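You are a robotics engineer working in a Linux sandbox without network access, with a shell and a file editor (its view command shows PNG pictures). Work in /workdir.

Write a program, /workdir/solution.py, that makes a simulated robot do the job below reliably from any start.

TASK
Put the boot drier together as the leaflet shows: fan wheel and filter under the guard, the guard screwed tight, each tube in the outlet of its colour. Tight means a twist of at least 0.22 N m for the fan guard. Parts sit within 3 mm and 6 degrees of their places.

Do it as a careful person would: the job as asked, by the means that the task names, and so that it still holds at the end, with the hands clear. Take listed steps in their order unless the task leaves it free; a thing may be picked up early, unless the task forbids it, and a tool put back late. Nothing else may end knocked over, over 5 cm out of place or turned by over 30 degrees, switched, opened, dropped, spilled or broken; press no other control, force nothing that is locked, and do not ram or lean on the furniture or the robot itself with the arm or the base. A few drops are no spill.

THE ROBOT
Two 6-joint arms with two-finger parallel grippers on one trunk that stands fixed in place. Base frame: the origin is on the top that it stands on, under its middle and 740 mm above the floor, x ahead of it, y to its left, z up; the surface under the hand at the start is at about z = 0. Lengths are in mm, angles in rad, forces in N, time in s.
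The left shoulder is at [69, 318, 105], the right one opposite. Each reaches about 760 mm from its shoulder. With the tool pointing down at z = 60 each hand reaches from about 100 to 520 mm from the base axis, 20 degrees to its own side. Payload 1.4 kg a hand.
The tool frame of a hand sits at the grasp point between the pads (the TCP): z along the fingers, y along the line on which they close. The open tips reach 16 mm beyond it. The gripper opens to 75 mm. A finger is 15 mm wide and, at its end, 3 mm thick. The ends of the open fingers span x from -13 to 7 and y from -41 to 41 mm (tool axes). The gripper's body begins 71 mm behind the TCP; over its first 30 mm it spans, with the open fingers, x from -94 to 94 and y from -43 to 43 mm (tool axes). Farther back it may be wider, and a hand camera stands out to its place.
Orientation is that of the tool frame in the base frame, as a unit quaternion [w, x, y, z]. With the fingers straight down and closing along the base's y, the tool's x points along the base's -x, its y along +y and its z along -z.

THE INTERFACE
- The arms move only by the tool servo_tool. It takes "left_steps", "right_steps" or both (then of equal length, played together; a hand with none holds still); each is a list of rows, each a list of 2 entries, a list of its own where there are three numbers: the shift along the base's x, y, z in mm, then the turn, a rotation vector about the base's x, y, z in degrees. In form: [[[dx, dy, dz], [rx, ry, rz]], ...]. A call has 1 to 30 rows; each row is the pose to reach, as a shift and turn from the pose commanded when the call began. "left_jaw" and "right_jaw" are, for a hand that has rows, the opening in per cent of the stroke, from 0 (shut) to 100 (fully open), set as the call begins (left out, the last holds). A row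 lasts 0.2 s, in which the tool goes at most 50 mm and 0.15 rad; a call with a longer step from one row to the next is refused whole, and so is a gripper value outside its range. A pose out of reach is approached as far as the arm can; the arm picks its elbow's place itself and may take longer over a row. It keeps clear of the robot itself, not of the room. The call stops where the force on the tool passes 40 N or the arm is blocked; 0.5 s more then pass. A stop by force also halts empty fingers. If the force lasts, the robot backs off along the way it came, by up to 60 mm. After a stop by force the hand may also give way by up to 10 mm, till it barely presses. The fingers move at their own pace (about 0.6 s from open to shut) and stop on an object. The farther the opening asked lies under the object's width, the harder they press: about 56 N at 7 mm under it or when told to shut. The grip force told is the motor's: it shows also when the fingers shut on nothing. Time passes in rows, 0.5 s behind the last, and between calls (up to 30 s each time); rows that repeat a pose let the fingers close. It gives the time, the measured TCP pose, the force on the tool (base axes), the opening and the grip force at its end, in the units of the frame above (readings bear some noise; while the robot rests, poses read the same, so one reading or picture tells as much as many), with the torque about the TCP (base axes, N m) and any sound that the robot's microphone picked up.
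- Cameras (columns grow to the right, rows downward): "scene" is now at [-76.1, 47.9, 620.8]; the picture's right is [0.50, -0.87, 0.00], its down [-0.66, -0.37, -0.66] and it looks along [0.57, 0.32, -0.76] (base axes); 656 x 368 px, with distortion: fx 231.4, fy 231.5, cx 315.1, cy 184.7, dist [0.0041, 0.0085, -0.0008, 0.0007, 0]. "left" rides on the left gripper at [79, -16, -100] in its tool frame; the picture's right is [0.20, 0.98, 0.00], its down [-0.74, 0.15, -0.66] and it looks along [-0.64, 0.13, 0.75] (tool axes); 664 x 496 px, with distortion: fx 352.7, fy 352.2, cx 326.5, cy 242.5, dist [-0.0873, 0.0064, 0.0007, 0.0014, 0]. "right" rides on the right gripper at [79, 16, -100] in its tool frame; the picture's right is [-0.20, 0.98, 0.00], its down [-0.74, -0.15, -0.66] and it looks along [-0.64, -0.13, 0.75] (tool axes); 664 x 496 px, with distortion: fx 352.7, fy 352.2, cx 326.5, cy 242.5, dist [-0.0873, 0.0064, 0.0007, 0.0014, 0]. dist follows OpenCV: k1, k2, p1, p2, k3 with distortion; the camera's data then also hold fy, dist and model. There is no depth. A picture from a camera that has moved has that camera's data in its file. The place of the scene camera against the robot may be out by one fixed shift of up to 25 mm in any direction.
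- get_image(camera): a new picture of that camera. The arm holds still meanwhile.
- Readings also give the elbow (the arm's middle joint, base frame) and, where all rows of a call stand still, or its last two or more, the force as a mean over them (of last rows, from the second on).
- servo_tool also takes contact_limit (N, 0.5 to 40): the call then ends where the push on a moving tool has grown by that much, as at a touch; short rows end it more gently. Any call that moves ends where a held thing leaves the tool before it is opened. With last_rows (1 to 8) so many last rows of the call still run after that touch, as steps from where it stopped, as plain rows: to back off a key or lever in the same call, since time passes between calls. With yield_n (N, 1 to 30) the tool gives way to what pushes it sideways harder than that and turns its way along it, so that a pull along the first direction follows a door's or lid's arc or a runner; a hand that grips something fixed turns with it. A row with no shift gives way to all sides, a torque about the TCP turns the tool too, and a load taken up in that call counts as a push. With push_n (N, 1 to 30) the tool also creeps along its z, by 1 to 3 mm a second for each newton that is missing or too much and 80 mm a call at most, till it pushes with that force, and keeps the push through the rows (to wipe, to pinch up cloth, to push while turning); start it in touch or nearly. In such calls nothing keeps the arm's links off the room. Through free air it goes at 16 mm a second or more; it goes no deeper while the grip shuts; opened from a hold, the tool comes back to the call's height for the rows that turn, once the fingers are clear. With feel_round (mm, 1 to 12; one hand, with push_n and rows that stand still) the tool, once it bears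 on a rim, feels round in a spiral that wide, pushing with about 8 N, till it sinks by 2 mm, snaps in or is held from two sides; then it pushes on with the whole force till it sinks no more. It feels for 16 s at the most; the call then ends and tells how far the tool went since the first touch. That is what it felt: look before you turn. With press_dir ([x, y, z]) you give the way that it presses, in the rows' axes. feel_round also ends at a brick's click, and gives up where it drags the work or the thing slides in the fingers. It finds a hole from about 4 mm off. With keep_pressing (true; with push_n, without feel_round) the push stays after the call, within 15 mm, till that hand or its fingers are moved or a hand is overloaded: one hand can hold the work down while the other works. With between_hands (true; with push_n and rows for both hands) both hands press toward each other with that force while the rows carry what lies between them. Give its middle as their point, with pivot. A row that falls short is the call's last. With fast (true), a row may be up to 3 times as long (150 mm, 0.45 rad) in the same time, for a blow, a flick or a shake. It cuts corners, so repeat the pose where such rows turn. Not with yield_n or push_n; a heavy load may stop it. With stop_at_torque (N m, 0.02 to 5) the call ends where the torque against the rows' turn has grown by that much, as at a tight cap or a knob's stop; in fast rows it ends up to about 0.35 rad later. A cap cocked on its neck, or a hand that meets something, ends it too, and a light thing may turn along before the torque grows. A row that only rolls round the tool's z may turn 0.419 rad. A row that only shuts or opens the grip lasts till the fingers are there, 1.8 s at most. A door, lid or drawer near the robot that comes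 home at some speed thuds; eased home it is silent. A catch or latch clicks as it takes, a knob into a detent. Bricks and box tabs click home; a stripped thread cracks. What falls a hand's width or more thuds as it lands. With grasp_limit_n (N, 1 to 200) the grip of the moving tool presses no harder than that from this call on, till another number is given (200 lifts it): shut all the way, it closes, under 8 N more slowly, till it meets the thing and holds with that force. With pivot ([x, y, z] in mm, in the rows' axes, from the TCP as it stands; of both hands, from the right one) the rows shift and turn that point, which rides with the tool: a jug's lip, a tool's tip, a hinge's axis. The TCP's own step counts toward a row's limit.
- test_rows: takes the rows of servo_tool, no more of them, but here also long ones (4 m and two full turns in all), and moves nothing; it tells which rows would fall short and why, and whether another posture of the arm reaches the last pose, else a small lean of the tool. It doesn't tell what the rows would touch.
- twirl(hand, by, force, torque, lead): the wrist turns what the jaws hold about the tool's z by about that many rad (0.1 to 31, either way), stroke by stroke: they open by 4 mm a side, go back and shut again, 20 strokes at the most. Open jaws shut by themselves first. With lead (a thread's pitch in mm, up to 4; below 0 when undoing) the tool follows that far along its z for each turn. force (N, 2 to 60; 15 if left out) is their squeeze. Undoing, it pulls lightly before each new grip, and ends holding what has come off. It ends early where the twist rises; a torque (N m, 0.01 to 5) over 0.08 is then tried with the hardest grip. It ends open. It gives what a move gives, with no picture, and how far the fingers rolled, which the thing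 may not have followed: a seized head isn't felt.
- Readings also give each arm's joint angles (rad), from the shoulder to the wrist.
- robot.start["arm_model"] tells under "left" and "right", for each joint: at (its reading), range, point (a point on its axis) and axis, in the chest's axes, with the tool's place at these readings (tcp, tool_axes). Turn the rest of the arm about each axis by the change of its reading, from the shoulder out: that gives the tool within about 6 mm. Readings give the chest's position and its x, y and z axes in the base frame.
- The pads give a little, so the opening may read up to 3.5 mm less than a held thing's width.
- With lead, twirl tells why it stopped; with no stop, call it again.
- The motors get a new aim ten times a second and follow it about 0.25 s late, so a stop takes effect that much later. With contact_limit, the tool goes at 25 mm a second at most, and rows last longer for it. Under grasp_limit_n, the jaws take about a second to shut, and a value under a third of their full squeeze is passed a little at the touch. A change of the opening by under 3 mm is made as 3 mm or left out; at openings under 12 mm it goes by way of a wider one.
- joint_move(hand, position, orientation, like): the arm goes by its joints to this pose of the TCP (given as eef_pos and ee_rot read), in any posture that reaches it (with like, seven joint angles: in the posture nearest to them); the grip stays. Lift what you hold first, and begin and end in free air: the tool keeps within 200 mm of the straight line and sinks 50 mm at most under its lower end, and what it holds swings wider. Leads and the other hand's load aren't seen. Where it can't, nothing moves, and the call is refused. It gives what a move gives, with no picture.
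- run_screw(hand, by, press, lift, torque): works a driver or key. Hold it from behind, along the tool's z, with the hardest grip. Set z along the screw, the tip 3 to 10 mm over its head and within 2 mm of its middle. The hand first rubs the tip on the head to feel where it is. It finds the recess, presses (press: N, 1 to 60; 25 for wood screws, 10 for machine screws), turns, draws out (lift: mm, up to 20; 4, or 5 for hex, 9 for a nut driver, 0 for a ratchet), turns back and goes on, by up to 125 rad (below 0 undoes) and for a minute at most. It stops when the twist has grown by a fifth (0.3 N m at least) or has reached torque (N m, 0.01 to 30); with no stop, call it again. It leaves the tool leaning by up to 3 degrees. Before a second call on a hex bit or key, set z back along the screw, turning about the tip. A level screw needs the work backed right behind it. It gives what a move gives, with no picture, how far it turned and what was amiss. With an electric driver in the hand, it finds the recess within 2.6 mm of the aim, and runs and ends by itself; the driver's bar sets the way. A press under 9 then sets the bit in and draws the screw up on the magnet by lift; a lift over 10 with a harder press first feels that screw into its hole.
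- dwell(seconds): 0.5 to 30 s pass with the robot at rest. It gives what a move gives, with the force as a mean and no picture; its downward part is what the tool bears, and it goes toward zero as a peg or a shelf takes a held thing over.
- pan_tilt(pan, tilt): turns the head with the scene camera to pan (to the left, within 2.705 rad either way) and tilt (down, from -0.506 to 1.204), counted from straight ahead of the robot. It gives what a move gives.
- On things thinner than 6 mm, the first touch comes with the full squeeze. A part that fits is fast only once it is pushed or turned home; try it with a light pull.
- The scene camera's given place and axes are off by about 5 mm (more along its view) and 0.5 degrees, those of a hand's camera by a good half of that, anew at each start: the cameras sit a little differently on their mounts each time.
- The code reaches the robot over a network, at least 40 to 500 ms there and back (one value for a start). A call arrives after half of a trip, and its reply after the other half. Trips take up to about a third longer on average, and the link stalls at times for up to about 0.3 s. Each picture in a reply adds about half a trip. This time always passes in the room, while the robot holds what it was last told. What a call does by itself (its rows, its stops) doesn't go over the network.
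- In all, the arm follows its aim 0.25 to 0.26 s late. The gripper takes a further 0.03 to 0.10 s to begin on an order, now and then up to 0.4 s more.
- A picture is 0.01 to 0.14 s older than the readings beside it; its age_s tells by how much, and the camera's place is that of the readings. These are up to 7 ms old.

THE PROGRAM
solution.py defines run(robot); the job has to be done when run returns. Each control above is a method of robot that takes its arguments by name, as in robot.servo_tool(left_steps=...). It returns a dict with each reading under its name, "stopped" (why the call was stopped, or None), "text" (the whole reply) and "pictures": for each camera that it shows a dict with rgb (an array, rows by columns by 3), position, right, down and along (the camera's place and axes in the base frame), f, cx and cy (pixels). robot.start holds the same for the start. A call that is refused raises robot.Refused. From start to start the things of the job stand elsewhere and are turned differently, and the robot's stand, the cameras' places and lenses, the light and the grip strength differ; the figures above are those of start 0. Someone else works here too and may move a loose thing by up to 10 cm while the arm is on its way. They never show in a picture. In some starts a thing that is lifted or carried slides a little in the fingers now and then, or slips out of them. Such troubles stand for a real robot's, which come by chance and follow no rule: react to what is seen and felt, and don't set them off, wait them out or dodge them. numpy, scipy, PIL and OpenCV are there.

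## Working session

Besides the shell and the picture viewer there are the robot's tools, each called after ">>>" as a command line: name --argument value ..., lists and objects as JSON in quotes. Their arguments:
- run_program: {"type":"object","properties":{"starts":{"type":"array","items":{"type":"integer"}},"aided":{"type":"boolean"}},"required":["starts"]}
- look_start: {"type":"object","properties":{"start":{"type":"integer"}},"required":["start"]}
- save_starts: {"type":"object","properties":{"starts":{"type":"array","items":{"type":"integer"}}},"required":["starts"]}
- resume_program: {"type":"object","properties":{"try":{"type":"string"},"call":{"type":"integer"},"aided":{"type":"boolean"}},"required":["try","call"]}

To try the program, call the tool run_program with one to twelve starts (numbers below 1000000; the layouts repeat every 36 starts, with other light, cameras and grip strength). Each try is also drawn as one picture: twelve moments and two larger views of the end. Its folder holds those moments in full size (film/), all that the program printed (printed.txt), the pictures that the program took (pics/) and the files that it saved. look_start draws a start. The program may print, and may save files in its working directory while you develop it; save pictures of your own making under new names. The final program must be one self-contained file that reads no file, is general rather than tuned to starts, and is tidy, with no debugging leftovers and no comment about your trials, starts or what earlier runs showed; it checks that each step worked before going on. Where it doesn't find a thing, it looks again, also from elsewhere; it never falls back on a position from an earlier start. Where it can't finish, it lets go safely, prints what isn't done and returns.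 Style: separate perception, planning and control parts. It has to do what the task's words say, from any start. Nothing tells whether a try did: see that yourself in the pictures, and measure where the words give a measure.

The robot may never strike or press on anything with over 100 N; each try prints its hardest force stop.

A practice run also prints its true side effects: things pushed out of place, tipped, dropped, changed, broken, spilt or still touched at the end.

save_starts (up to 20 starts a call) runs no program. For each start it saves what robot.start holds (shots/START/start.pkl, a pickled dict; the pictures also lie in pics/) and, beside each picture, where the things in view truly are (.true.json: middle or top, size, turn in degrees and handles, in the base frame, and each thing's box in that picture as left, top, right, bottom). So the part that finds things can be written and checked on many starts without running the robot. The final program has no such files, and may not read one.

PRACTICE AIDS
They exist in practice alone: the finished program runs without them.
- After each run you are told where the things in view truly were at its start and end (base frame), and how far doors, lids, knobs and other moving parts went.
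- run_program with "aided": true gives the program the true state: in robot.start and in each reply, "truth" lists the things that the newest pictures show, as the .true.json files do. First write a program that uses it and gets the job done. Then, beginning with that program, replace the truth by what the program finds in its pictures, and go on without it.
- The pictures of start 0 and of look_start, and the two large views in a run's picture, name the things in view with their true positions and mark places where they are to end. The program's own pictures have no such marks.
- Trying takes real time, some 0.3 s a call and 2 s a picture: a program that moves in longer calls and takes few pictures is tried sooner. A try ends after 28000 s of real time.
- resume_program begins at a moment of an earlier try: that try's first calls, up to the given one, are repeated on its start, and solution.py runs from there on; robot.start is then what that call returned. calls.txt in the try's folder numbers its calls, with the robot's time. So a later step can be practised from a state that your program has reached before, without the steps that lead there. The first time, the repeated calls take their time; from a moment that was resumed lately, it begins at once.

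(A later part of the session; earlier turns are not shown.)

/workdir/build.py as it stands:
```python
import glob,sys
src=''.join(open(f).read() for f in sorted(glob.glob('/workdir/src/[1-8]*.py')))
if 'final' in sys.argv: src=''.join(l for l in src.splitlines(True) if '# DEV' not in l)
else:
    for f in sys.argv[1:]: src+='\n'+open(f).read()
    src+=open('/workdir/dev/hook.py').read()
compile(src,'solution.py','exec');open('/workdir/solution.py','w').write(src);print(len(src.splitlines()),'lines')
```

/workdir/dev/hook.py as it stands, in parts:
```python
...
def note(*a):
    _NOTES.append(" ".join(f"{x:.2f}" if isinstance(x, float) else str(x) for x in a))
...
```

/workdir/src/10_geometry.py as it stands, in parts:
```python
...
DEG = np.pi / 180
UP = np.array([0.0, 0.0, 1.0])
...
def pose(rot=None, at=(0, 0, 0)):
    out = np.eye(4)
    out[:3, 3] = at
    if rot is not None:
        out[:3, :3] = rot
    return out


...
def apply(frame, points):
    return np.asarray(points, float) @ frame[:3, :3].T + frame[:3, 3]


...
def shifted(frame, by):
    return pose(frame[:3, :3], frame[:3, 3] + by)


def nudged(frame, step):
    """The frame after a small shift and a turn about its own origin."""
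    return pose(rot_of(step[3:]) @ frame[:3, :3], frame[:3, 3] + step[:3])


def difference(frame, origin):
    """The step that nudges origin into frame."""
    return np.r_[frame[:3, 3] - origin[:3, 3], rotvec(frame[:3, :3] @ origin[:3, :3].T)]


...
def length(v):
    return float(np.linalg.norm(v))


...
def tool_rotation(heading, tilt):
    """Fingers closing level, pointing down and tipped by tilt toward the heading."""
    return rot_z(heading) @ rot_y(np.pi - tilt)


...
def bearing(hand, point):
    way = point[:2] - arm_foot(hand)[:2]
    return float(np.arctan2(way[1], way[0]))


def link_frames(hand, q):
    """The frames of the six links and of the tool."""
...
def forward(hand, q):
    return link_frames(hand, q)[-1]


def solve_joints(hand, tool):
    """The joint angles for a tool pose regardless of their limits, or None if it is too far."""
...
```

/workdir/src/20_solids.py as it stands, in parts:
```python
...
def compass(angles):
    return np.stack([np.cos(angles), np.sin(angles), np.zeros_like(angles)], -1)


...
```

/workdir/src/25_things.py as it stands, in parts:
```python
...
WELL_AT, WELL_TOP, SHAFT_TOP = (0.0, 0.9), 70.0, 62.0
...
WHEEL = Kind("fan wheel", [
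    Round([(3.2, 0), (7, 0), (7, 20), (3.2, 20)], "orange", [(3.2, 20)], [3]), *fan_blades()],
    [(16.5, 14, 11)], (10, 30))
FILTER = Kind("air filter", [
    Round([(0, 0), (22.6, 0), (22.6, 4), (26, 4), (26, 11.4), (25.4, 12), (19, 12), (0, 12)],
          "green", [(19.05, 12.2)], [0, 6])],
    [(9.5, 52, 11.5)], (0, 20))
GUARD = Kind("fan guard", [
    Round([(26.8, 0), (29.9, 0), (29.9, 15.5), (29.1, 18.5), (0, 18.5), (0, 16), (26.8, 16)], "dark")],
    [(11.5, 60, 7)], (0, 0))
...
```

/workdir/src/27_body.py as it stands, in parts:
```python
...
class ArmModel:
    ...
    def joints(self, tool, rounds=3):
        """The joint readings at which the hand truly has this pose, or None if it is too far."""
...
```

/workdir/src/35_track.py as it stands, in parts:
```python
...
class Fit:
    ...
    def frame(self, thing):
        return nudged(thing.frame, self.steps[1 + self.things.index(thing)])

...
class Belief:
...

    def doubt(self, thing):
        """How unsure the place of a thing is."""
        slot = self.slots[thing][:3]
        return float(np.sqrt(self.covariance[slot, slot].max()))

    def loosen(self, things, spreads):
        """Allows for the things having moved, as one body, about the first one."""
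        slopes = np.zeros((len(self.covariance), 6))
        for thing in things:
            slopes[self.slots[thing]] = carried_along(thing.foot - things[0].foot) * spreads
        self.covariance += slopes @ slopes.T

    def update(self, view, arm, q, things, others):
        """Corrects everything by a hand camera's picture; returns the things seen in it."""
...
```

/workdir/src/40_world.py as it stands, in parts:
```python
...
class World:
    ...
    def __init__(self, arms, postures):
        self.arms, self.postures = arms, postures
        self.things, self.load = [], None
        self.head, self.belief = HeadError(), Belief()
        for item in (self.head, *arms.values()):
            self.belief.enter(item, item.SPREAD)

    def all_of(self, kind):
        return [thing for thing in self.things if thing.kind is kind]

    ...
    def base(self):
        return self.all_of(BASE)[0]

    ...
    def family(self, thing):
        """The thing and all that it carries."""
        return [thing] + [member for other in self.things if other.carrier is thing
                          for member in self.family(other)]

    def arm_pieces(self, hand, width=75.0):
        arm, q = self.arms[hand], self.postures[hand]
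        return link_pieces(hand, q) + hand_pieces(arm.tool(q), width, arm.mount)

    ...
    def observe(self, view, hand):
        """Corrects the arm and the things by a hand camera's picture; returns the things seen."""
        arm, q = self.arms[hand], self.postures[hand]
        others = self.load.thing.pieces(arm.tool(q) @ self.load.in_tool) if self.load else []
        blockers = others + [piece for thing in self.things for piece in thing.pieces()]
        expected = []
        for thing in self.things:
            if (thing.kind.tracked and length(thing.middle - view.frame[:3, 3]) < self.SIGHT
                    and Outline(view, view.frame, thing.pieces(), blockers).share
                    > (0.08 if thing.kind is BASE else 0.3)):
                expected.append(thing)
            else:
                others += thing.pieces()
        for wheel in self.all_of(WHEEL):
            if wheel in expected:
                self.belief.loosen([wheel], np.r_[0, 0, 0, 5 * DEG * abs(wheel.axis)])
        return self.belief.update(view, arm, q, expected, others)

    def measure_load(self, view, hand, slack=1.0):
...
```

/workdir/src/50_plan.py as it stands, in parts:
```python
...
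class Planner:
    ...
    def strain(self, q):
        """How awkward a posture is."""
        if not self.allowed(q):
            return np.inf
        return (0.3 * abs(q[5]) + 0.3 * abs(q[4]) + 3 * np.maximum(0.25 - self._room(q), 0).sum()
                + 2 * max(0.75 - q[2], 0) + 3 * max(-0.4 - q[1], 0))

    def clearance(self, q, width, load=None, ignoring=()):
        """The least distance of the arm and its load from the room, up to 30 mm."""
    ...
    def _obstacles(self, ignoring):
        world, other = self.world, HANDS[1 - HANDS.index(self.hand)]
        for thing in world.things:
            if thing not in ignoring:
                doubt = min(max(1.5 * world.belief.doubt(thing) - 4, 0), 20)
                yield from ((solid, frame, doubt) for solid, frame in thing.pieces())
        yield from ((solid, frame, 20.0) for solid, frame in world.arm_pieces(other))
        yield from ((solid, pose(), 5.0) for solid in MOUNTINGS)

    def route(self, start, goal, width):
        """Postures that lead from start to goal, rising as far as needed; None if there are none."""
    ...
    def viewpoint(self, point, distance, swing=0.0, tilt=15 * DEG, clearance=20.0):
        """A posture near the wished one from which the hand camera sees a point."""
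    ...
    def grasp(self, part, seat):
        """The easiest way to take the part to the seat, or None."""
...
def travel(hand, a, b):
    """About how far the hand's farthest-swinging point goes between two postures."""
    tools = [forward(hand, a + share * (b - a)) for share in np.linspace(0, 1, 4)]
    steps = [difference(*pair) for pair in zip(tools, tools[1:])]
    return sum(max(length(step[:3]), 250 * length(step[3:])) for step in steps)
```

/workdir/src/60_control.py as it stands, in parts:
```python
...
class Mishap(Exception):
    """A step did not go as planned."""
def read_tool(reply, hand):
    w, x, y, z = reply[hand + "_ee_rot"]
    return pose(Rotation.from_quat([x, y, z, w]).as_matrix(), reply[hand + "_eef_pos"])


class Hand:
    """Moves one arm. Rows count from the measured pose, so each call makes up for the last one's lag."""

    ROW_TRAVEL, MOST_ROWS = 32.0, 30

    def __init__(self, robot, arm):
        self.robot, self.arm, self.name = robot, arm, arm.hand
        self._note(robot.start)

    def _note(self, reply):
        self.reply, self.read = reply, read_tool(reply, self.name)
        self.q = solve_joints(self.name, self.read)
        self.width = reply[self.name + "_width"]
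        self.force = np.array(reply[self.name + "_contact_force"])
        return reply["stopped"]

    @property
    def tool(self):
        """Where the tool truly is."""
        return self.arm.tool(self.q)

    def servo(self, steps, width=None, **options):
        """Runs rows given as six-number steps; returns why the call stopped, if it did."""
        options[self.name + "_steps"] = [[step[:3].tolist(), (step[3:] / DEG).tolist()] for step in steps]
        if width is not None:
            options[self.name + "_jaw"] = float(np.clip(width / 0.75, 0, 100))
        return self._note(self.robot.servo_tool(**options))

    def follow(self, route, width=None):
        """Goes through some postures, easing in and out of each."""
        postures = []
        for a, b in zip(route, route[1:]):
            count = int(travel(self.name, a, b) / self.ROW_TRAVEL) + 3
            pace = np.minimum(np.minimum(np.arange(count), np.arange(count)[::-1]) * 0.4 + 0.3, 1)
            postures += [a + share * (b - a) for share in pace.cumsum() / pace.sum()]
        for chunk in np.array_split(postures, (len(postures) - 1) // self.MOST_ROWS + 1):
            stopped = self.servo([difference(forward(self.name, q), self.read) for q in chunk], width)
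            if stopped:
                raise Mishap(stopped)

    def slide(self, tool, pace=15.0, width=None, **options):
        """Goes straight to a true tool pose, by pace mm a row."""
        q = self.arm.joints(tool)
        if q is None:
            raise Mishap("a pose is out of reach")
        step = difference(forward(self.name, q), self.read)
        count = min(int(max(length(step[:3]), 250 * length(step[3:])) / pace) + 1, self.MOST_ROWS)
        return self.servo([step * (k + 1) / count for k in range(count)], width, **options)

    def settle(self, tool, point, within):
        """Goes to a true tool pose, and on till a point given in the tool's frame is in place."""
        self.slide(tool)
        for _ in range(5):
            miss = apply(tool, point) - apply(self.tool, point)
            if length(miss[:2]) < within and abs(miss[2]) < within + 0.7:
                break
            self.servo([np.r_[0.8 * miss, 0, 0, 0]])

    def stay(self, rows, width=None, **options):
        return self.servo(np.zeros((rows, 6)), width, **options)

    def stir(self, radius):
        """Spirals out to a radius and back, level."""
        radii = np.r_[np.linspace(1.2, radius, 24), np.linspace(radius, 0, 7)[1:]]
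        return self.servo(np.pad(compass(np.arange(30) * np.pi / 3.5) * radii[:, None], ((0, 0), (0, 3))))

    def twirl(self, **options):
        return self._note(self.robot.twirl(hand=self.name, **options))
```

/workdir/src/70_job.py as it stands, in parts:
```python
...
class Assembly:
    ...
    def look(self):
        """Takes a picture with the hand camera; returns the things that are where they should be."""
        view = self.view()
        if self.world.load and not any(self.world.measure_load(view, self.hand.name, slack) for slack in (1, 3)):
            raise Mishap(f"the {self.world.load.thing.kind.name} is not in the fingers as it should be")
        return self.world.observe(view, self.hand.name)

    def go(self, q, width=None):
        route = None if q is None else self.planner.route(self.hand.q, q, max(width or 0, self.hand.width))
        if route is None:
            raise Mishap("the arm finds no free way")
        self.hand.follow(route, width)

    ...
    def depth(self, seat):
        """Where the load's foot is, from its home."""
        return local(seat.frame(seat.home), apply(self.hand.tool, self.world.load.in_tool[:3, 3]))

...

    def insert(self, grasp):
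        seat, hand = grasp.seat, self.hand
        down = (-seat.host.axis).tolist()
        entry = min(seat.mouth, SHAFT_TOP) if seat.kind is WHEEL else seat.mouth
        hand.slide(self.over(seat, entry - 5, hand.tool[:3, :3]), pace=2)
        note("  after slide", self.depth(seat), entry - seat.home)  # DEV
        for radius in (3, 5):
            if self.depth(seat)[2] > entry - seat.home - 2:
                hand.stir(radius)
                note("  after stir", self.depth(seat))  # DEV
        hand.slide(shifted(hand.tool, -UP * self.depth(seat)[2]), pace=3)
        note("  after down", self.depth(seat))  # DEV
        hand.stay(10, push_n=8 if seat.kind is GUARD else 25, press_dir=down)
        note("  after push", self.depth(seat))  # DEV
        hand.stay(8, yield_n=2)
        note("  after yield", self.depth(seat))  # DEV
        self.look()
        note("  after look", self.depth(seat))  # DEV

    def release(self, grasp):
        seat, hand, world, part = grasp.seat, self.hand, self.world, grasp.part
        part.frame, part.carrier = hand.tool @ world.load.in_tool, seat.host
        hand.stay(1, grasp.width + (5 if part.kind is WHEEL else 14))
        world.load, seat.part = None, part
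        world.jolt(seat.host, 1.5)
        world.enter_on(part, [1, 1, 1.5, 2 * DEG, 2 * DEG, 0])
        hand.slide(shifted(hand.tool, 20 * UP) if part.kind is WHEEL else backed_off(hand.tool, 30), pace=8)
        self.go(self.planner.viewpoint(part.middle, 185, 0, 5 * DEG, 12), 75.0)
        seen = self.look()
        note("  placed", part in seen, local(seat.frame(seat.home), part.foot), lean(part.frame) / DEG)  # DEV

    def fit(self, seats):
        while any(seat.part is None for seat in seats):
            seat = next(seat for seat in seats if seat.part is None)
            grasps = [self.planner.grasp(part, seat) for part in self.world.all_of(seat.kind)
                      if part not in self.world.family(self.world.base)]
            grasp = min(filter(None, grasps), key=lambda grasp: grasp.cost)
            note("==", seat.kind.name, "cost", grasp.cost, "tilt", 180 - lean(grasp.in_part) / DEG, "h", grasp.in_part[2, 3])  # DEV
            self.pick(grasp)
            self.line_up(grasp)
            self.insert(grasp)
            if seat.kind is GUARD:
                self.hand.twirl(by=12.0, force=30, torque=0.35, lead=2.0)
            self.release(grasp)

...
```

```bash
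cd /workdir; cut -c1-420 runs/010_start0/notes.txt | sed -n '/== fan wheel/,$p' | head -150
```

```text
== fan wheel cost 1.30 tilt 20.00 h 26.84
14 servo 8r [-90.3  74.5 -45.5] {'left_jaw': 42.67} t 29.30 p [371.7, 386.9, 64.9] F [1.6, -0.9, -0.5] Tz 0.03 w 32.40 g 0.10 
15 pic left
    cam [ 0.6  0.8 -1.9] [-0.2 -0.2 -0.2] blba:1.5 botu:1.6[ 0.5 -1.5 -0.1] fawh:1.6 aifi:1.8 chpo:1.7
16 servo 1r [  2.4  -0.3 -10.1]  t 30.90 p [374.7, 388.3, 58.8] F [-0.1, 1.8, 1.3] Tz -0.08 w 32.40 g 0.10 
17 servo 1r [-0.5 -1.3 -3.1]  t 31.90 p [373.9, 386.6, 55.0] F [-0.7, 0.5, 0.1] Tz -0.05 w 32.40 g 0.10 
18 servo 2r [  5.7   2.  -24.7] {'contact_limit': 15} t 33.70 p [381.0, 388.9, 31.3] F [-2.3, -0.7, 1.1] Tz 0.02 w 32.40 g 0.10 
19 pic left
    cam [ 0.5  1.  -0.3] [ 0.  -0.   0.3] blba:1.2 botu:1.5 fawh:1.6 aifi:1.8 chpo:1.6
20 servo 1r [-1.6 -1.9 -0.9]  t 35.30 p [378.7, 388.0, 29.0] F [0.6, 0.2, 0.6] Tz 0.03 w 32.40 g 0.10 
21 servo 1r [ 0.5 -0.8  1.1]  t 36.20 p [378.7, 387.5, 29.1] F [-0.2, 0.7, -0.8] Tz 0.01 w 32.40 g 0.20 
22 servo 1r [ 0.5 -0.4  1. ]  t 37.20 p [378.2, 386.2, 29.2] F [-0.6, 0.1, -1.4] Tz -0.02 w 32.40 g 0.00 
23 servo 1r [0.9 0.6 0.9]  t 38.10 p [378.6, 386.4, 29.4] F [-1.2, 0.6, -1.0] Tz 0.00 w 32.40 g 0.00 
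24 servo 1r [0.6 0.5 0.7]  t 39.00 p [379.4, 386.6, 30.6] F [-0.7, 0.6, 0.5] Tz -0.02 w 32.40 g 0.00 
25 servo 1r [0. 0. 0.] {'grasp_limit_n': 40, 'left_jaw': 0.0} t 40.60 p [379.3, 386.5, 31.0] F [-1.6, 0.2, 0.3] Tz -0.03 w 12.60 g 36.40 
26 servo 3r [ 0.  -0.  15.1]  t 41.90 p [379.9, 386.3, 43.0] F [-1.2, -0.1, -1.6] Tz -0.04 w 12.60 g 35.90 
27 pic left
    held True [1.6] [-0.4 -0.1 -0.6] [-0.6  0.3 -2.2]
    cam [-0.2  0.6 -0.3] [0.  0.  0.1] blba:1.4 aifi:1.8 chpo:1.7
28 servo 16r [  49.4 -156.3   69.7]  t 46.60 p [429.4, 230.7, 117.0] F [0.9, 0.0, 1.2] Tz 0.00 w 12.60 g 36.70 
29 pic left
    held True [1.7] [-0.4 -0.1  0.1] [ 0.2 -1.6  0.5]
    cam [1.3 0.  1.2] [0.2 0.2 0. ] blba:1.2 botu:1.8
30 servo 1r [ -1.    0.4 -13.9]  t 48.10 p [427.8, 229.8, 104.0] F [0.4, -0.2, 1.0] Tz 0.05 w 12.60 g 36.00 
31 servo 1r [ 0.3  1.2 -0.6]  t 49.00 p [428.9, 231.2, 103.9] F [0.2, -0.3, 0.9] Tz 0.04 w 12.60 g 35.80 
32 servo 1r [-0.6  0.1 -0.6]  t 50.00 p [428.7, 229.6, 103.6] F [3.6, 0.1, 0.9] Tz -0.03 w 12.60 g 36.40 
33 servo 1r [-0.5  1.3 -0.3]  t 50.90 p [427.9, 231.2, 101.2] F [0.1, -0.3, 1.1] Tz 0.01 w 12.60 g 36.70 
34 servo 1r [0.3 0.1 1.6]  t 51.80 p [427.8, 231.3, 101.2] F [-2.5, 0.3, -1.9] Tz 0.00 w 12.60 g 35.90 
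35 servo 1r [0.4 0.  1.6]  t 52.80 p [428.4, 231.9, 103.1] F [-1.3, 0.2, -1.2] Tz 0.02 w 12.60 g 36.30 
36 pic left
    held True [1.7] [0.  0.1 0.1] [-0.2  0.1 -0. ]
    cam [-0.1 -0.7  0.3] [ 0.   0.1 -0.3] blba:1.2 botu:1.8
37 servo 1r [ 0.4  0.4 -2. ]  t 54.30 p [429.0, 232.0, 101.5] F [0.3, 1.0, 0.6] Tz -0.04 w 12.60 g 36.20 
38 servo 8r [ -0.2   0.3 -15.4]  t 56.60 p [429.1, 232.3, 88.8] F [1.3, 0.0, 0.7] Tz -0.03 w 12.60 g 35.70 
  after slide [-0.2  0.1 14.8] 17.00
39 servo 5r [  0.   -0.  -14.8]  t 58.40 p [428.7, 232.5, 75.3] F [-0.2, -0.6, 2.2] Tz -0.04 w 12.60 g 36.60 
  after down [-0.1 -0.4  1.3]
40 servo 10r [0. 0. 0.] {'push_n': 25} t 61.10 p [428.6, 232.6, 72.6] F [-5.9, -0.2, 21.4] Tz 0.04 w 12.60 g 35.80 
  after push [-0.6  0.6 -1.6]
41 servo 8r [0. 0. 0.] {'yield_n': 2} t 63.50 p [428.6, 232.6, 72.6] F [-6.0, 0.3, 20.4] Tz 0.03 w 12.60 g 36.10 
  after yield [-0.6  0.6 -1.6]
42 pic left
    held False [0.5] [0. 0. 0.] [0. 0. 0.]
    held False [0.3] [0. 0. 0.] [0. 0. 0.]
!! MISHAP the fan wheel is not in the fingers as it should be
Traceback (most recent call last):
  File "solution.py", line 1707, in run
    try: _run(_REC)
         ~~~~^^^^^^
  File "solution.py", line 1656, in run
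    Assembly(robot).run()
    ~~~~~~~~~~~~~~~~~~~^^
  File "solution.py", line 1644, in run
    self.fit([Seat(WHEEL, base, WELL_AT, WELL_TOP, DECK)])
    ~~~~~~~~^^^^^^^^^^^^^^^^^^^^^^^^^^^^^^^^^^^^^^^^^^^^^^
  File "solution.py", line 1636, in fit
    self.insert(grasp)
    ~~~~~~~~~~~^^^^^^^
  File "solution.py", line 1612, in insert
    self.look()
    ~~~~~~~~~^^
  File "solution.py", line 1529, in look
    raise Mishap(f"the {self.world.load.thing.kind.name} is not in the fingers as it should be")
<run_path>.Mishap: the fan wheel is not in the fingers as it should be

cpu 7.61
```

```bash
cd /workdir && python - <<'EOF'
s=open('src/60_control.py').read()
a=s.index('class Hand')
s=s[:a]+'''class Hand:
    """Moves one arm. read is the pose that it reports, aim the one that it was last sent to."""

    ROW_TRAVEL, MOST_ROWS = 32.0, 30

    def __init__(self, robot, arm):
        self.robot, self.arm, self.name = robot, arm, arm.hand
        self._note(robot.start, None)

    def _note(self, reply, aim):
        self.reply, self.read = reply, read_tool(reply, self.name)
        self.q = solve_joints(self.name, self.read)
        self.width = reply[self.name + "_width"]
        self.force = np.array(reply[self.name + "_contact_force"])
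        self.aim_known = aim is not None and not reply["stopped"] and "out of reach" not in reply["text"]
        self.aim = aim if self.aim_known else self.read
        return reply["stopped"]

    @property
    def tool(self):
        """Where the tool truly is."""
        return self.arm.tool(self.q)

    def servo(self, aims, width=None, **options):
        """Sends the arm through some poses, one a row; returns why it stopped, if it did."""
        steps = [difference(aim, self.aim) for aim in aims]
        options[self.name + "_steps"] = [[step[:3].tolist(), (step[3:] / DEG).tolist()] for step in steps]
        if width is not None:
            options[self.name + "_jaw"] = float(np.clip(width / 0.75, 0, 100))
        return self._note(self.robot.servo_tool(**options), aims[-1])

    def follow(self, route, width=None):
        """Goes through some postures in free air, easing in and out of each."""
        postures, lag = [], difference(self.aim, self.read)
        for a, b in zip(route, route[1:]):
            count = int(travel(self.name, a, b) / self.ROW_TRAVEL) + 3
            pace = np.minimum(np.minimum(np.arange(count), np.arange(count)[::-1]) * 0.4 + 0.3, 1)
            postures += [a + share * (b - a) for share in pace.cumsum() / pace.sum()]
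        known = self.aim_known
        for chunk in np.array_split(postures, (len(postures) - 1) // self.MOST_ROWS + 1):
            stopped = self.servo([forward(self.name, q) for q in chunk], width)
            if stopped:
                raise Mishap(stopped)
        if not known:
            self.aim = self.read

    def steer(self, aim, pace, width=None, **options):
        """Moves the aim along a straight line, by pace mm a row."""
        step = difference(aim, self.aim)
        count = min(int(max(length(step[:3]), 250 * length(step[3:])) / pace) + 1, self.MOST_ROWS)
        return self.servo([nudged(self.aim, step * (k + 1) / count) for k in range(count)], width, **options)

    def slide(self, tool, pace=15.0, width=None, **options):
        """Goes straight to a true tool pose."""
        q = self.arm.joints(tool)
        if q is None:
            raise Mishap("a pose is out of reach")
        return self.steer(forward(self.name, q), pace, width, **options)

    def settle(self, tool, point, within):
        """Goes to a true tool pose, and on till a point given in the tool's frame is in place."""
        if length(tool[:3, 3] - self.tool[:3, 3]) > 3:
            self.slide(tool)
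        for _ in range(4):
            miss = apply(tool, point) - apply(self.tool, point)
            if length(miss[:2]) < within and abs(miss[2]) < within + 0.8:
                break
            self.servo([shifted(self.aim, 0.8 * miss)])

    def stay(self, rows, width=None, **options):
        return self.servo([self.aim] * rows, width, **options)

    def stir(self, radius):
        """Spirals out to a radius and back, level."""
        radii = np.r_[np.linspace(1.2, radius, 24), np.linspace(radius, 0, 7)[1:]]
        return self.servo([shifted(self.aim, r * compass(k * np.pi / 3.5)) for k, r in enumerate(radii)])

    def twirl(self, **options):
        return self._note(self.robot.twirl(hand=self.name, **options), None)


'''
s=s.replace("postures, lag = [], difference(self.aim, self.read)","postures = []")
open('src/60_control.py','w').write(s)

s=open('src/70_job.py').read()
a=s.index('    def insert');b=s.index('    def release')
s=s[:a]+'''    def insert(self, grasp):
        seat, hand = grasp.seat, self.hand
        down = -seat.host.axis
        entry = (SHAFT_TOP if seat.kind is WHEEL else seat.mouth) - seat.home
        hand.steer(shifted(hand.aim, down * (self.depth(seat)[2] - entry + 6)), 2)
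        note("  after slide", self.depth(seat), entry)  # DEV
        for radius in (3, 5):
            if self.depth(seat)[2] > entry - 2.5:
                hand.stir(radius)
                note("  after stir", self.depth(seat))  # DEV
        hand.steer(shifted(hand.read, down * (self.depth(seat)[2] + 3)), 3)
        note("  after down", self.depth(seat))  # DEV
        for _ in range(1 if seat.kind is GUARD else 3):
            hand.steer(shifted(hand.aim, down * 6), 3)
            note("  after push", self.depth(seat))  # DEV
            F = np.array(link_frames(hand.name, hand.q)[:6]); ax = F[range(6), :3, [2, 1, 1, 1, 0, 2]]
            tau = np.cross(ax, hand.read[:3, 3] - F[:, :3, 3]) @ hand.force / 1000 + ax @ hand.reply[hand.name + "_torque"]
            note("K", (hand.q - solve_joints(hand.name, hand.aim)).round(4).tolist(), tau.round(3).tolist())
        if seat.kind is not GUARD:
            hand.steer(hand.read, 6)
        note("  after relax", self.depth(seat))  # DEV

'''+s[b:]
open('src/70_job.py','w').write(s)
EOF
python build.py
```

```text
1727 lines
```

>>> run_program --starts '[0]' --aided true

```text
start 0: the program ran to its end; ended at 67 s after 46 calls; force stops 0; side effects: none; picture: runs/011_start0/film.png
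truly, at the start (base frame, mm): fan wheel middle [381.0, 386.0, 10.0], turned -122.0 degrees; air filter middle [333.0, 331.0, 6.0], turned -120.0 degrees; charcoal pot middle [343.0, 433.0, 15.0], turned -97.0 degrees; charcoal pot middle [234.0, 355.0, 15.0], turned -172.0 degrees; glove tube middle [547.0, 583.0, 45.0], turned -95.0 degrees; glove nozzle middle [265.0, 28.0, 42.0], turned -115.0 degrees; boot tube middle [626.0, 576.0, 60.0], turned -95.0 degrees; boot nozzle middle [337.0, -6.0, 37.0], turned -115.0 degrees; boot tube middle [620.0, 506.0, 60.0], turned -95.0 degrees; boot nozzle middle [307.0, -69.0, 37.0], turned -115.0 degrees; glove tube middle [541.0, 513.0, 45.0], turned -95.0 degrees; glove nozzle middle [235.0, -35.0, 42.0], turned -115.0 degrees; fan guard middle [257.0, 274.0, 10.0], turned -127.0 degrees; nozzle holder middle [286.0, -21.0, 11.0], turned -115.0 degrees; tube board middle [583.0, 544.0, 11.0], turned -95.0 degrees
truly, at the end (base frame, mm): fan wheel middle [431.0, 233.0, 55.0], turned -157.0 degrees; air filter middle [333.0, 331.0, 6.0], turned -120.0 degrees; charcoal pot middle [234.0, 355.0, 15.0], turned -172.0 degrees; glove tube middle [547.0, 583.0, 45.0], turned -95.0 degrees; glove nozzle middle [265.0, 28.0, 42.0], turned -115.0 degrees; boot tube middle [626.0, 576.0, 60.0], turned -95.0 degrees; boot nozzle middle [337.0, -6.0, 37.0], turned -115.0 degrees; boot tube middle [620.0, 506.0, 60.0], turned -95.0 degrees; boot nozzle middle [307.0, -69.0, 37.0], turned -115.0 degrees; glove tube middle [541.0, 513.0, 45.0], turned -95.0 degrees; glove nozzle middle [235.0, -35.0, 42.0], turned -115.0 degrees; fan guard middle [257.0, 274.0, 10.0], turned -127.0 degrees; blower base middle [431.0, 233.0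, 35.0], turned -135.0 degrees; nozzle holder middle [286.0, -21.0, 11.0], turned -115.0 degrees; leaflet middle [722.0, 123.0, 133.0], turned -153.0 degrees; tube board middle [583.0, 544.0, 11.0], turned -95.0 degrees
Traceback (most recent call last):
  File "solution.py", line 1721, in run
    try: _run(_REC)
         ~~~~^^^^^^
  File "solution.py", line 1670, in run
    Assembly(robot).run()
    ~~~~~~~~~~~~~~~~~~~^^
  File "solution.py", line 1659, in run
    self.fit([Seat(FILTER, base, WELL_AT, WELL_TOP, WELL_TOP - 4)])
    ~~~~~~~~^^^^^^^^^^^^^^^^^^^^^^^^^^^^^^^^^^^^^^^^^^^^^^^^^^^^^^^
  File "solution.py", line 1646, in fit
    grasp = min(filter(None, grasps), key=lambda grasp: grasp.cost)
ValueError: min() iterable argument is empty

calls 47 mishaps []
```

```bash
cd /workdir; cut -c1-520 runs/011_start0/notes.txt | grep -B1 -E "after|placed|==|twirl|MISH|held|sound|click" | grep -v -E "^--|pic left|^K" | head -120
```

```text
    cam [-0.7  0.6  1.9] [ 0.1  0.4 -0. ] blba:1.3[-1.3  1.1 -0. ] botu:1.8[-4.1 -3.   0.1]
== fan wheel cost 1.29 tilt 20.00 h 26.84
    held True [1.7] [1.  0.2 1.2] [1.  0.3 2.8]
    held True [1.6] [-0.3 -0.2  0. ] [ 0.4 -1.1  0.5]
    held True [1.7] [-0.  0.  0.] [ 0.  -0.   0.1]
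37 servo 8r [  0.   -0.  -15.2]  t 55.30 p [430.7, 229.8, 88.5] F [1.9, 0.5, 2.5] Tz -0.06 w 12.20 g 35.10 
  after slide [-0.9  1.4 14.1] 17.00
38 servo 5r [  0.5  -0.8 -12.4]  t 57.10 p [430.4, 229.7, 75.3] F [0.7, 0.0, -0.2] Tz -0.01 w 12.20 g 35.60 
  after down [-0.9  1.3  0.9]
39 servo 2r [ 0. -0. -6.]  t 58.20 p [430.3, 229.6, 73.8] F [2.6, -0.2, 4.7] Tz 0.00 w 12.20 g 35.80 
  after push [-0.8  1.3 -0.6]
40 servo 3r [ 0. -0. -6.]  t 59.60 p [430.5, 230.3, 73.6] F [-0.4, -0.6, 7.4] Tz -0.03 w 12.20 g 36.00 
  after push [-1.6  1.2 -0.8]
41 servo 3r [ 0. -0. -6.]  t 60.90 p [430.4, 230.0, 73.3] F [-0.9, 0.9, 10.1] Tz -0.01 w 12.20 g 36.30 
  after push [-1.4  1.6 -1.2]
42 servo 4r [-0.3  0.2 19.9]  t 62.50 p [430.3, 229.6, 75.1] F [2.0, -0.5, 0.4] Tz -0.02 w 12.20 g 35.50 
  after relax [-1.4  1.8  0.6]
    cam [ 0.1 -0.4  0.3] [ 0.1  0.1 -0. ] blba:1.3 gltu:1.4 fawh:1.6[-1.3  0.4 -2.1]
  placed True [-0.8  0.9 -1.5] 0.25
```

```bash
cd /workdir && cat > dev/t.py <<'EOF'
import sys;sys.argv=['x','011']
exec(open('/workdir/dev/replay.py').read())
w=A.world;P=A.planner
for t in w.things: print(t.kind.name,t.foot,round(w.belief.doubt(t),1))
f=w.all_of(FILTER)[0]
for fr,wd in((f.frame,70),(w.base.frame@pose(at=(0,.9,66)),57)):
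  for tilt in(0,10,20):
    tool=pose(tool_rotation(bearing('left',fr[:3,3]),tilt*DEG),fr[:3,3]+UP*9.5)@pose(at=-11.5*UP);q=P.arm.joints(tool);print(q,P.strain(q),P.clearance(q,wd,ignoring=[f]))
e=P.arm.errors.reshape(5,6);print(e[0]/DEG,e[1]/DEG,e[2:,:3],e[2:,3:]/DEG)
EOF
python dev/t.py 2>&1 | tail -32
```

```text
    grasp = min(filter(None, grasps), key=lambda grasp: grasp.cost)
ValueError: min() iterable argument is empty

calls 47 mishaps []
blower base [420.9 237.1  -0.1] 6.0
leaflet [690.5 110.7   0. ] 11.9
tube board [571.8 549.5   0. ] 7.8
glove tube [535.2 588.   10. ] 7.5
glove tube [528.8 518.3  10. ] 7.4
boot tube [614.9 580.8  10. ] 8.4
boot tube [608.6 511.   10.1] 8.3
nozzle holder [276.5 -20.3   0. ] 5.5
glove nozzle [254.9  28.2   6. ] 5.0
glove nozzle [225.3 -35.4   6. ] 5.7
boot nozzle [327.7  -5.2   6. ] 5.3
boot nozzle [298.2 -68.9   6. ] 6.1
air filter [322.4 334.    0.1] 4.9
charcoal pot [218.7 355.1   0. ] 7.0
charcoal pot [332.  435.7   0. ] 5.0
fan guard [246.5 277.3   0. ] 4.1
fan wheel [422.6 236.4  43.4] 6.0
[ 0.1  0.2  2.   0.9 -0.  -0. ] 0.013425618982595075 0.1833106313797117
[ 0.1  0.1  2.2  0.7 -0.  -0. ] 0.01367088631253558 5.293119665077333
[ 0.1 -0.1  2.3  0.5 -0.  -0. ] 0.013936373296108143 4.398175180656587
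[-0.2  0.6  1.3  1.3  0.  -0. ] 0.012497214954744899 -1.9496455161181174
[-0.2  0.4  1.5  1.   0.  -0. ] 0.012664897151861946 -2.191304535516642
[-0.2  0.2  1.7  0.8  0.  -0. ] 0.012778114419754443 -2.4785097638532414
[ 0.  -0.2  0.5  1.8  0.   2.1] [ 0.   0.1  0.1  0.1 -0.   0. ] [[-0.4  0.5 -0. ]
 [ 0.2  0.2 -1.7]
 [ 0.4  0.5  0.1]] [[ 0.1  0.2  0.1]
 [-0.1 -1.3  0.1]
 [ 0.2  0.2  0. ]]
```

```bash
cd /workdir && python - <<'EOF'
s=open('src/35_track.py').read()
a=s.index('    def doubt');b=s.index('    def loosen')
s=s[:a]+s[b:]
open('src/35_track.py','w').write(s)
s=open('src/40_world.py').read()
s=s.replace("self.things, self.load = [], None","self.things, self.load, self.seen_closely = [], None, set()")
s=s.replace('''    def arm_pieces(''','''    def doubt(self, thing):
        """The margin to keep from a thing for not knowing its place well."""
        if self.seen_closely.intersection(self.family(thing)):
            return 0.0
        return 10.0 if self.seen_closely else 25.0

    def arm_pieces(''')
s=s.replace('''        return self.belief.update(view, arm, q, expected, others)
''','''        seen = self.belief.update(view, arm, q, expected, others)
        self.seen_closely.update(seen, (thing.carrier for thing in seen if thing.carrier))
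        return seen
''').replace('''if self.seen_closely.intersection(self.family(thing)):''','if thing in self.seen_closely:')
open('src/40_world.py','w').write(s)
s=open('src/50_plan.py').read()
s=s.replace('''                doubt = min(max(1.5 * world.belief.doubt(thing) - 4, 0), 20)
                yield from ((solid, frame, doubt) for''','''                yield from ((solid, frame, world.doubt(thing)) for''')
open('src/50_plan.py','w').write(s)
s=open('src/70_job.py').read()
s=s.replace('''            grasps = [self.planner.grasp(part, seat) for part in self.world.all_of(seat.kind)
                      if part not in self.world.family(self.world.base)]
''','''            parts = [part for part in self.world.all_of(seat.kind) if part not in self.world.family(self.world.base)]
            for part in parts:
                if part not in self.world.seen_closely:
                    self.go(self.planner.viewpoint(part.middle, 220), 75.0)
                    self.look()
            grasps = [self.planner.grasp(part, seat) for part in parts]
''')
open('src/70_job.py','w').write(s)
EOF
python build.py
```

```text
1733 lines
```

>>> run_program --starts '[0]' --aided true

```text
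start 0: the program ran to its end; ended at 627 s after 379 calls; force stops 0; side effects: none; picture: runs/012_start0/film.png
truly, at the start (base frame, mm): fan wheel middle [381.0, 386.0, 10.0], turned -122.0 degrees; air filter middle [333.0, 331.0, 6.0], turned -120.0 degrees; charcoal pot middle [343.0, 433.0, 15.0], turned -97.0 degrees; charcoal pot middle [234.0, 355.0, 15.0], turned -172.0 degrees; glove tube middle [547.0, 583.0, 45.0], turned -95.0 degrees; glove nozzle middle [265.0, 28.0, 42.0], turned -115.0 degrees; boot tube middle [626.0, 576.0, 60.0], turned -95.0 degrees; boot nozzle middle [337.0, -6.0, 37.0], turned -115.0 degrees; boot tube middle [620.0, 506.0, 60.0], turned -95.0 degrees; boot nozzle middle [307.0, -69.0, 37.0], turned -115.0 degrees; glove tube middle [541.0, 513.0, 45.0], turned -95.0 degrees; glove nozzle middle [235.0, -35.0, 42.0], turned -115.0 degrees; fan guard middle [257.0, 274.0, 10.0], turned -127.0 degrees; nozzle holder middle [286.0, -21.0, 11.0], turned -115.0 degrees; tube board middle [583.0, 544.0, 11.0], turned -95.0 degrees
truly, at the end (base frame, mm): charcoal pot middle [332.0, 180.0, 60.0], turned 147.0 degrees; glove tube middle [351.0, 116.0, 80.0], turned -155.0 degrees; glove nozzle middle [549.0, 314.0, 135.0], turned -83.0 degrees; boot nozzle middle [337.0, -6.0, 37.0], turned -115.0 degrees; boot nozzle middle [307.0, -69.0, 37.0], turned -115.0 degrees; glove nozzle middle [352.0, 116.0, 135.0], turned -84.0 degrees; nozzle holder middle [286.0, -20.0, 11.0], turned -115.0 degrees; blower base middle [431.0, 233.0, 35.0], turned -135.0 degrees
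run
    self.fit([Seat(GLOVE_NOZZLE if seat.kind is GLOVE_TUBE else BOOT_NOZZLE, seat.part, (0, 0),
    ~~~~~~~~^^^^^^^^^^^^^^^^^^^^^^^^^^^^^^^^^^^^^^^^^^^^^^^^^^^^^^^^^^^^^^^^^^^^^^^^^^^^^^^^^^^
                   seat.kind.height, seat.kind.height - 16) for seat in outlets])
                   ^^^^^^^^^^^^^^^^^^^^^^^^^^^^^^^^^^^^^^^^^^^^^^^^^^^^^^^^^^^^^^
  File "solution.py", line 1654, in fit
    self.pick(grasp)
    ~~~~~~~~~^^^^^^^
  File "solution.py", line 1578, in pick
    raise Mishap(f"the {part.kind.name} is not where it was")
<run_path>.Mishap: the boot nozzle is not where it was

calls 380 mishaps ['the boot nozzle is not where it was']
```

```bash
cd /workdir; cut -c1-520 runs/012_start0/notes.txt | sed -n '/== air/,$p'| grep -B1 -E "after|placed|==|twirl|MISH|held|sound|click" | grep -v -E "^--|pic left|^K" | head -120
```

```text
== air filter cost 1.38 tilt 5.00 h 20.96
    held True [1.8] [-0.1 -0.2 -0.3] [ 0.9  0.2 -0.1]
    held True [1.8] [-0.2  0.   0.2] [-0.  -0.1  0.1]
    held True [1.8] [-0.  0.  0.] [ 0.  -0.1  0. ]
70 servo 4r [ 0.  -0.  -7.9]  t 101.20 p [431.5, 230.3, 87.8] F [1.7, -0.3, 4.0] Tz 0.03 w 50.40 g 36.30 
  after slide [-0.6  0.2  1.5] 4.00
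71 servo 30r [0. 0. 0.]  t 108.00 p [431.4, 230.0, 87.9] F [-0.5, 0.0, 1.6] Tz 0.02 w 50.40 g 37.10 
  after stir [-0.3  0.4  1.6]
72 servo 30r [0. 0. 0.]  t 114.70 p [431.3, 230.5, 87.8] F [-0.7, 0.6, 0.6] Tz -0.03 w 50.40 g 36.90 
  after stir [-0.5  0.   1.5]
73 servo 1r [-1.7 -0.2  1.9]  t 115.70 p [430.7, 229.9, 88.3] F [5.1, 0.2, 2.8] Tz -0.05 w 50.40 g 36.90 
  after down [ 0.1 -0.1  2. ]
74 servo 3r [ 0. -0. -6.]  t 117.00 p [430.5, 229.8, 88.2] F [3.9, 0.2, 5.8] Tz -0.02 w 50.40 g 36.90 
  after push [0.2 0.  1.8]
75 servo 3r [ 0. -0. -6.]  t 118.40 p [430.5, 229.7, 87.6] F [3.0, -0.3, 9.3] Tz -0.02 w 50.40 g 36.60 
  after push [0.3 0.1 1.2]
76 servo 3r [ 0. -0. -6.]  t 119.70 p [430.4, 230.1, 87.3] F [1.4, -0.5, 10.4] Tz -0.02 w 50.40 g 36.50 
  after push [-0.1 -0.   0.7]
77 servo 4r [-0.9 -0.4 22. ]  t 121.30 p [429.5, 229.6, 89.1] F [-1.1, 1.1, -0.7] Tz 0.00 w 50.40 g 36.70 
  after relax [ 0.8 -0.4  2.5]
    cam [ 0.4 -0.3  0.2] [ 0.   0.  -0.2] blba:1.3 gltu:1.5 aifi:1.8[ 0.7  0.5 -1.7]
  placed True [ 0.3 -0.5  0.9] 0.12
== fan guard cost 1.53 tilt 0.00 h 18.50
    held True [1.5] [ 0.3  0.1 -0.2] [ 0.9  1.  -0.4]
    held True [1.5] [-0.5 -0.2  0.7] [-1.2 -1.4  0.3]
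    held True [1.5] [ 0.2  0.2 -0.4] [0.2 0.8 0.1]
104 servo 4r [ 0. -0. -7.]  t 153.40 p [429.8, 231.5, 88.9] F [0.3, -0.2, 0.6] Tz 0.03 w 58.30 g 32.50 
  after slide [ 0.7 -0.6  6.5] 12.00
105 servo 4r [-1.3 -1.5 -9.1]  t 154.90 p [430.1, 230.5, 85.6] F [1.6, 1.0, 0.5] Tz 0.01 w 58.00 g 30.60 
  after down [0.8 0.3 3.1]
106 servo 3r [ 0. -0. -6.]  t 156.30 p [430.3, 231.4, 85.1] F [-1.9, -0.1, 4.5] Tz -0.09 w 58.00 g 30.40 
  after push [ 0.1 -0.1  2.5]
  after relax [ 0.1 -0.1  2.5]
107 twirl  {'by': 12.0, 'force': 30, 'torque': 0.35, 'lead': 2.0} t 220.00 p [430.8, 232.1, 79.9] F [-2.3, 1.1, -1.6] Tz 0.03 w 74.50 g 0.10 fingers rolled: 2.112 / strokes: 5
    cam [ 0.1 -0.2 -0.2] [-0.  -0.1 -0.1] blba:1.4 gltu:1.2 fagu:1.0[2.6 1.3 3.9]
  placed True [-0.6  1.5 -0.9] 3.12
== charcoal pot cost 0.89 tilt 20.00 h 27.64
    held True [1.5] [-0.6 -0.2 -0.1] [ 0.4 -1.3  0. ]
    held True [1.5] [ 0.1  0.1 -0.1] [-0.4  0.2 -0.1]
    held True [1.5] [-0.1  0.   0.1] [-0.1 -0.1  0. ]
137 servo 6r [  0.   -0.  -10.2]  t 260.40 p [484.8, 332.3, 82.2] F [-0.6, 0.3, 0.7] Tz -0.02 w 22.70 g 31.90 
  after slide [-0.5  0.6  6.5] 9.40
138 servo 2r [-0.   1.4 -4.6]  t 261.50 p [484.9, 333.8, 77.1] F [0.4, 0.3, 2.3] Tz 0.05 w 22.70 g 31.10 
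  after down [-1.6 -0.4  1.4]
139 servo 2r [ 0. -0. -6.]  t 262.70 p [484.8, 333.0, 77.1] F [3.0, 0.5, 6.9] Tz -0.02 w 22.70 g 31.20 
  after push [-1.2  0.2  1.3]
140 servo 2r [ 0. -0. -6.]  t 263.80 p [484.5, 334.4, 76.7] F [4.0, 0.2, 9.4] Tz 0.09 w 22.70 g 31.60 
  after push [-2.  -0.9  0.9]
141 servo 2r [ 0. -0. -6.]  t 265.00 p [484.3, 333.8, 76.1] F [-1.2, 0.4, 8.9] Tz 0.06 w 22.70 g 32.20 
  after push [-1.6 -0.4  0.2]
142 servo 4r [-0.5  1.6 21.4]  t 266.50 p [483.7, 334.1, 77.8] F [-1.8, 0.3, -0.4] Tz 0.04 w 22.70 g 31.80 
  after relax [-1.5 -1.1  1.9]
    cam [-0.3  0.2  1.3] [-0.   0.1  0.1] blba:1.2[ 1.2 -1.7 -0. ] gltu:1.6 gltu:1.5 botu:1.8 fagu:1.1[ 0.8 -1.9  0.7] chpo:1.8[ 0.7 -1.5 -0.7]
  placed True [-1.7 -0.5  1.2] 1.00
== charcoal pot cost 0.96 tilt 10.00 h 27.91
    held True [1.6] [-0.1 -0.1 -0. ] [ 0.2 -0.5 -0.1]
    held True [1.8] [ 0.   0.  -0.1] [-0.  -0.1 -0. ]
    held True [1.8] [-0.1  0.1  0.1] [-0.1 -0.1  0.1]
169 servo 5r [ 0.  -0.  -9.1]  t 300.40 p [332.1, 174.4, 87.4] F [0.5, 0.1, -0.2] Tz 0.01 w 22.30 g 33.60 
  after slide [-0.4 -0.4  6.3] 9.40
170 servo 3r [-0.8  2.1 -8.6]  t 301.80 p [332.0, 175.1, 82.8] F [2.6, -2.0, 5.2] Tz 0.04 w 22.30 g 33.70 
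  after down [-1.  -0.8  1.7]
171 servo 2r [ 0. -0. -6.]  t 302.90 p [331.8, 174.2, 82.3] F [-1.0, 0.2, 7.8] Tz -0.06 w 22.30 g 33.80 
  after push [-0.3 -0.1  1.1]
172 servo 2r [ 0. -0. -6.]  t 304.00 p [331.6, 174.0, 81.9] F [-2.1, 1.6, 11.7] Tz -0.03 w 22.30 g 33.50 
  after push [-0.1  0.   0.7]
173 servo 2r [ 0. -0. -6.]  t 305.20 p [331.2, 174.3, 81.7] F [0.2, -0.3, 16.3] Tz -0.05 w 22.30 g 33.50 
  after push [-0.1 -0.2  0.4]
174 servo 4r [-0.9 -0.1 21.6]  t 306.70 p [331.5, 174.9, 83.2] F [-0.2, -0.1, -0.7] Tz -0.01 w 22.30 g 33.80 
  after relax [-0.8 -0.4  1.9]
    cam [ 0.3 -0.4  0.5] [0.1 0.  0.1] blba:1.1 glno:1.5 bono:1.6 chpo:1.7 chpo:1.7
  placed True [-0.3  0.7  1.2] 0.97
== glove tube cost 0.14 tilt 25.00 h 53.63
    held True [1.7] [-1.  -0.1  0.2] [-0.2 -1.3 -0.2]
    held True [1.6] [-0.3 -0.1  0.2] [ 0.3 -0.9  0. ]
    held True [1.6] [ 0.  0. -0.] [-0.4 -0.1 -0.3]
196 servo 5r [ 0.  -0.  -8.9]  t 336.20 p [549.4, 313.0, 111.6] F [1.8, 0.5, 0.1] Tz 0.01 w 28.80 g 33.90 
  after slide [ 0.  -0.4 11.7] 20.50
197 servo 7r [ -0.2   1.6 -18.7]  t 338.40 p [548.9, 314.1, 101.6] F [0.9, 0.3, 3.1] Tz -0.03 w 28.80 g 33.50 
  after down [-0.5 -1.6  1.7]
198 servo 3r [ 0. -0. -6.]  t 339.70 p [548.7, 314.1, 101.1] F [1.1, -0.3, 5.3] Tz 0.02 w 28.80 g 33.40 
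  after push [-0.6 -1.4  1.1]
199 servo 3r [ 0. -0. -6.]  t 341.10 p [548.6, 313.4, 100.5] F [3.3, 0.4, 8.3] Tz -0.03 w 28.80 g 34.20 
  after push [-0.2 -0.8  0.4]
200 servo 3r [ 0. -0. -6.]  t 342.40 p [548.1, 313.6, 100.3] F [2.9, -0.1, 9.6] Tz 0.02 w 28.80 g 33.10 
  after push [-0.4 -0.9  0.1]
201 servo 4r [-1.3  0.6 21.4]  t 344.00 p [547.7, 314.3, 101.8] F [-2.0, 0.4, -2.4] Tz -0.02 w 28.80 g 34.00 
  after relax [-0.7 -1.8  1.7]
    cam [0.  0.1 0.6] [0.  0.1 0.1] blba:1.3 gltu:1.6 botu:1.8 botu:1.8 chpo:1.7 gltu:1.7[-0.8 -2.1 -1. ]
  placed True [ 1.2 -1.   0.7] 1.25
== glove tube cost 0.29 tilt 30.00 h 53.46
    held True [1.7] [ 0.1  0.1 -0.2] [-0.2  0.1  0.2]
    held True [1.7] [-0.  -0.3  0.1] [ 0.3 -0.1 -0.3]
    held True [1.7] [ 0.1  0.  -0. ] [-0.   0.1  0. ]
227 servo 5r [ 0.  -0.  -8.5]  t 380.50 p [348.9, 110.8, 124.7] F [-0.1, 0.3, 5.4] Tz -0.04 w 28.80 g 30.10 
  after slide [-0.2  0.1 20.5] 20.50
228 servo 30r [0. 0. 0.]  t 387.30 p [348.0, 111.2, 117.3] F [-1.5, -0.6, 0.1] Tz -0.01 w 28.80 g 30.50 
  after stir [ 0.5 -1.3 13.2]
229 servo 7r [ -2.1   1.4 -18.3]  t 389.40 p [348.3, 111.4, 105.2] F [0.8, -0.8, 4.1] Tz -0.02 w 28.80 g 30.80 
  after down [-0.2 -0.9  1.1]
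230 servo 2r [ 0. -0. -6.]  t 390.60 p [348.7, 111.4, 104.8] F [-1.0, 0.5, 7.6] Tz -0.01 w 28.80 g 30.00 
  after push [-0.5 -0.6  0.7]
231 servo 3r [ 0. -0. -6.]  t 391.90 p [348.8, 111.8, 104.6] F [-3.3, 1.1, 10.8] Tz 0.08 w 28.80 g 30.40 
  after push [-1.1  0.2  0.3]
232 servo 3r [ 0. -0. -6.]  t 393.30 p [348.9, 111.7, 104.3] F [-4.2, 0.8, 13.4] Tz 0.06 w 28.80 g 30.40 
  after push [-1.   0.7 -0. ]
233 servo 4r [ 0.9  0.5 21.2]  t 394.80 p [348.5, 111.3, 105.6] F [0.4, -1.0, 1.3] Tz -0.05 w 28.80 g 29.90 
  after relax [-0.7  0.9  1.3]
    cam [ 0.6 -0.4  0.8] [ 0.1  0.1 -0. ] blba:1.3 glno:1.4 glno:1.0 bono:1.5 bono:1.6 fagu:0.5 chpo:1.6 gltu:1.4[-1.7  0.7 -2.4]
  placed True [ 0.2 -0.4 -1.1] 1.34
== boot tube cost 0.38 tilt 40.00 h 68.06
    held True [1.8] [-0.9  0.1 -0.1] [-0.1 -0.5  0. ]
    held True [1.8] [ 0. -0.  0.] [ 0.  0. -0.]
    held True [1.8] [-0.1  0.   0. ] [-0.  -0.1 -0. ]
264 servo 5r [ 0.  -0.  -9.5]  t 436.40 p [506.4, 267.3, 137.4] F [0.8, 0.2, 2.4] Tz 0.00 w 28.10 g 33.40 
  after slide [-2.9  3.2 21.5] 20.50
265 servo 30r [0. 0. 0.]  t 443.10 p [507.9, 267.9, 137.7] F [2.8, 0.3, 2.2] Tz 0.00 w 28.10 g 33.40 
  after stir [-5.1  4.6 21.7]
266 servo 30r [0. 0. 0.]  t 449.90 p [507.0, 267.0, 137.4] F [-0.6, -0.3, 0.8] Tz 0.00 w 28.10 g 33.50 
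  after stir [-3.5  4.2 21.5]
```

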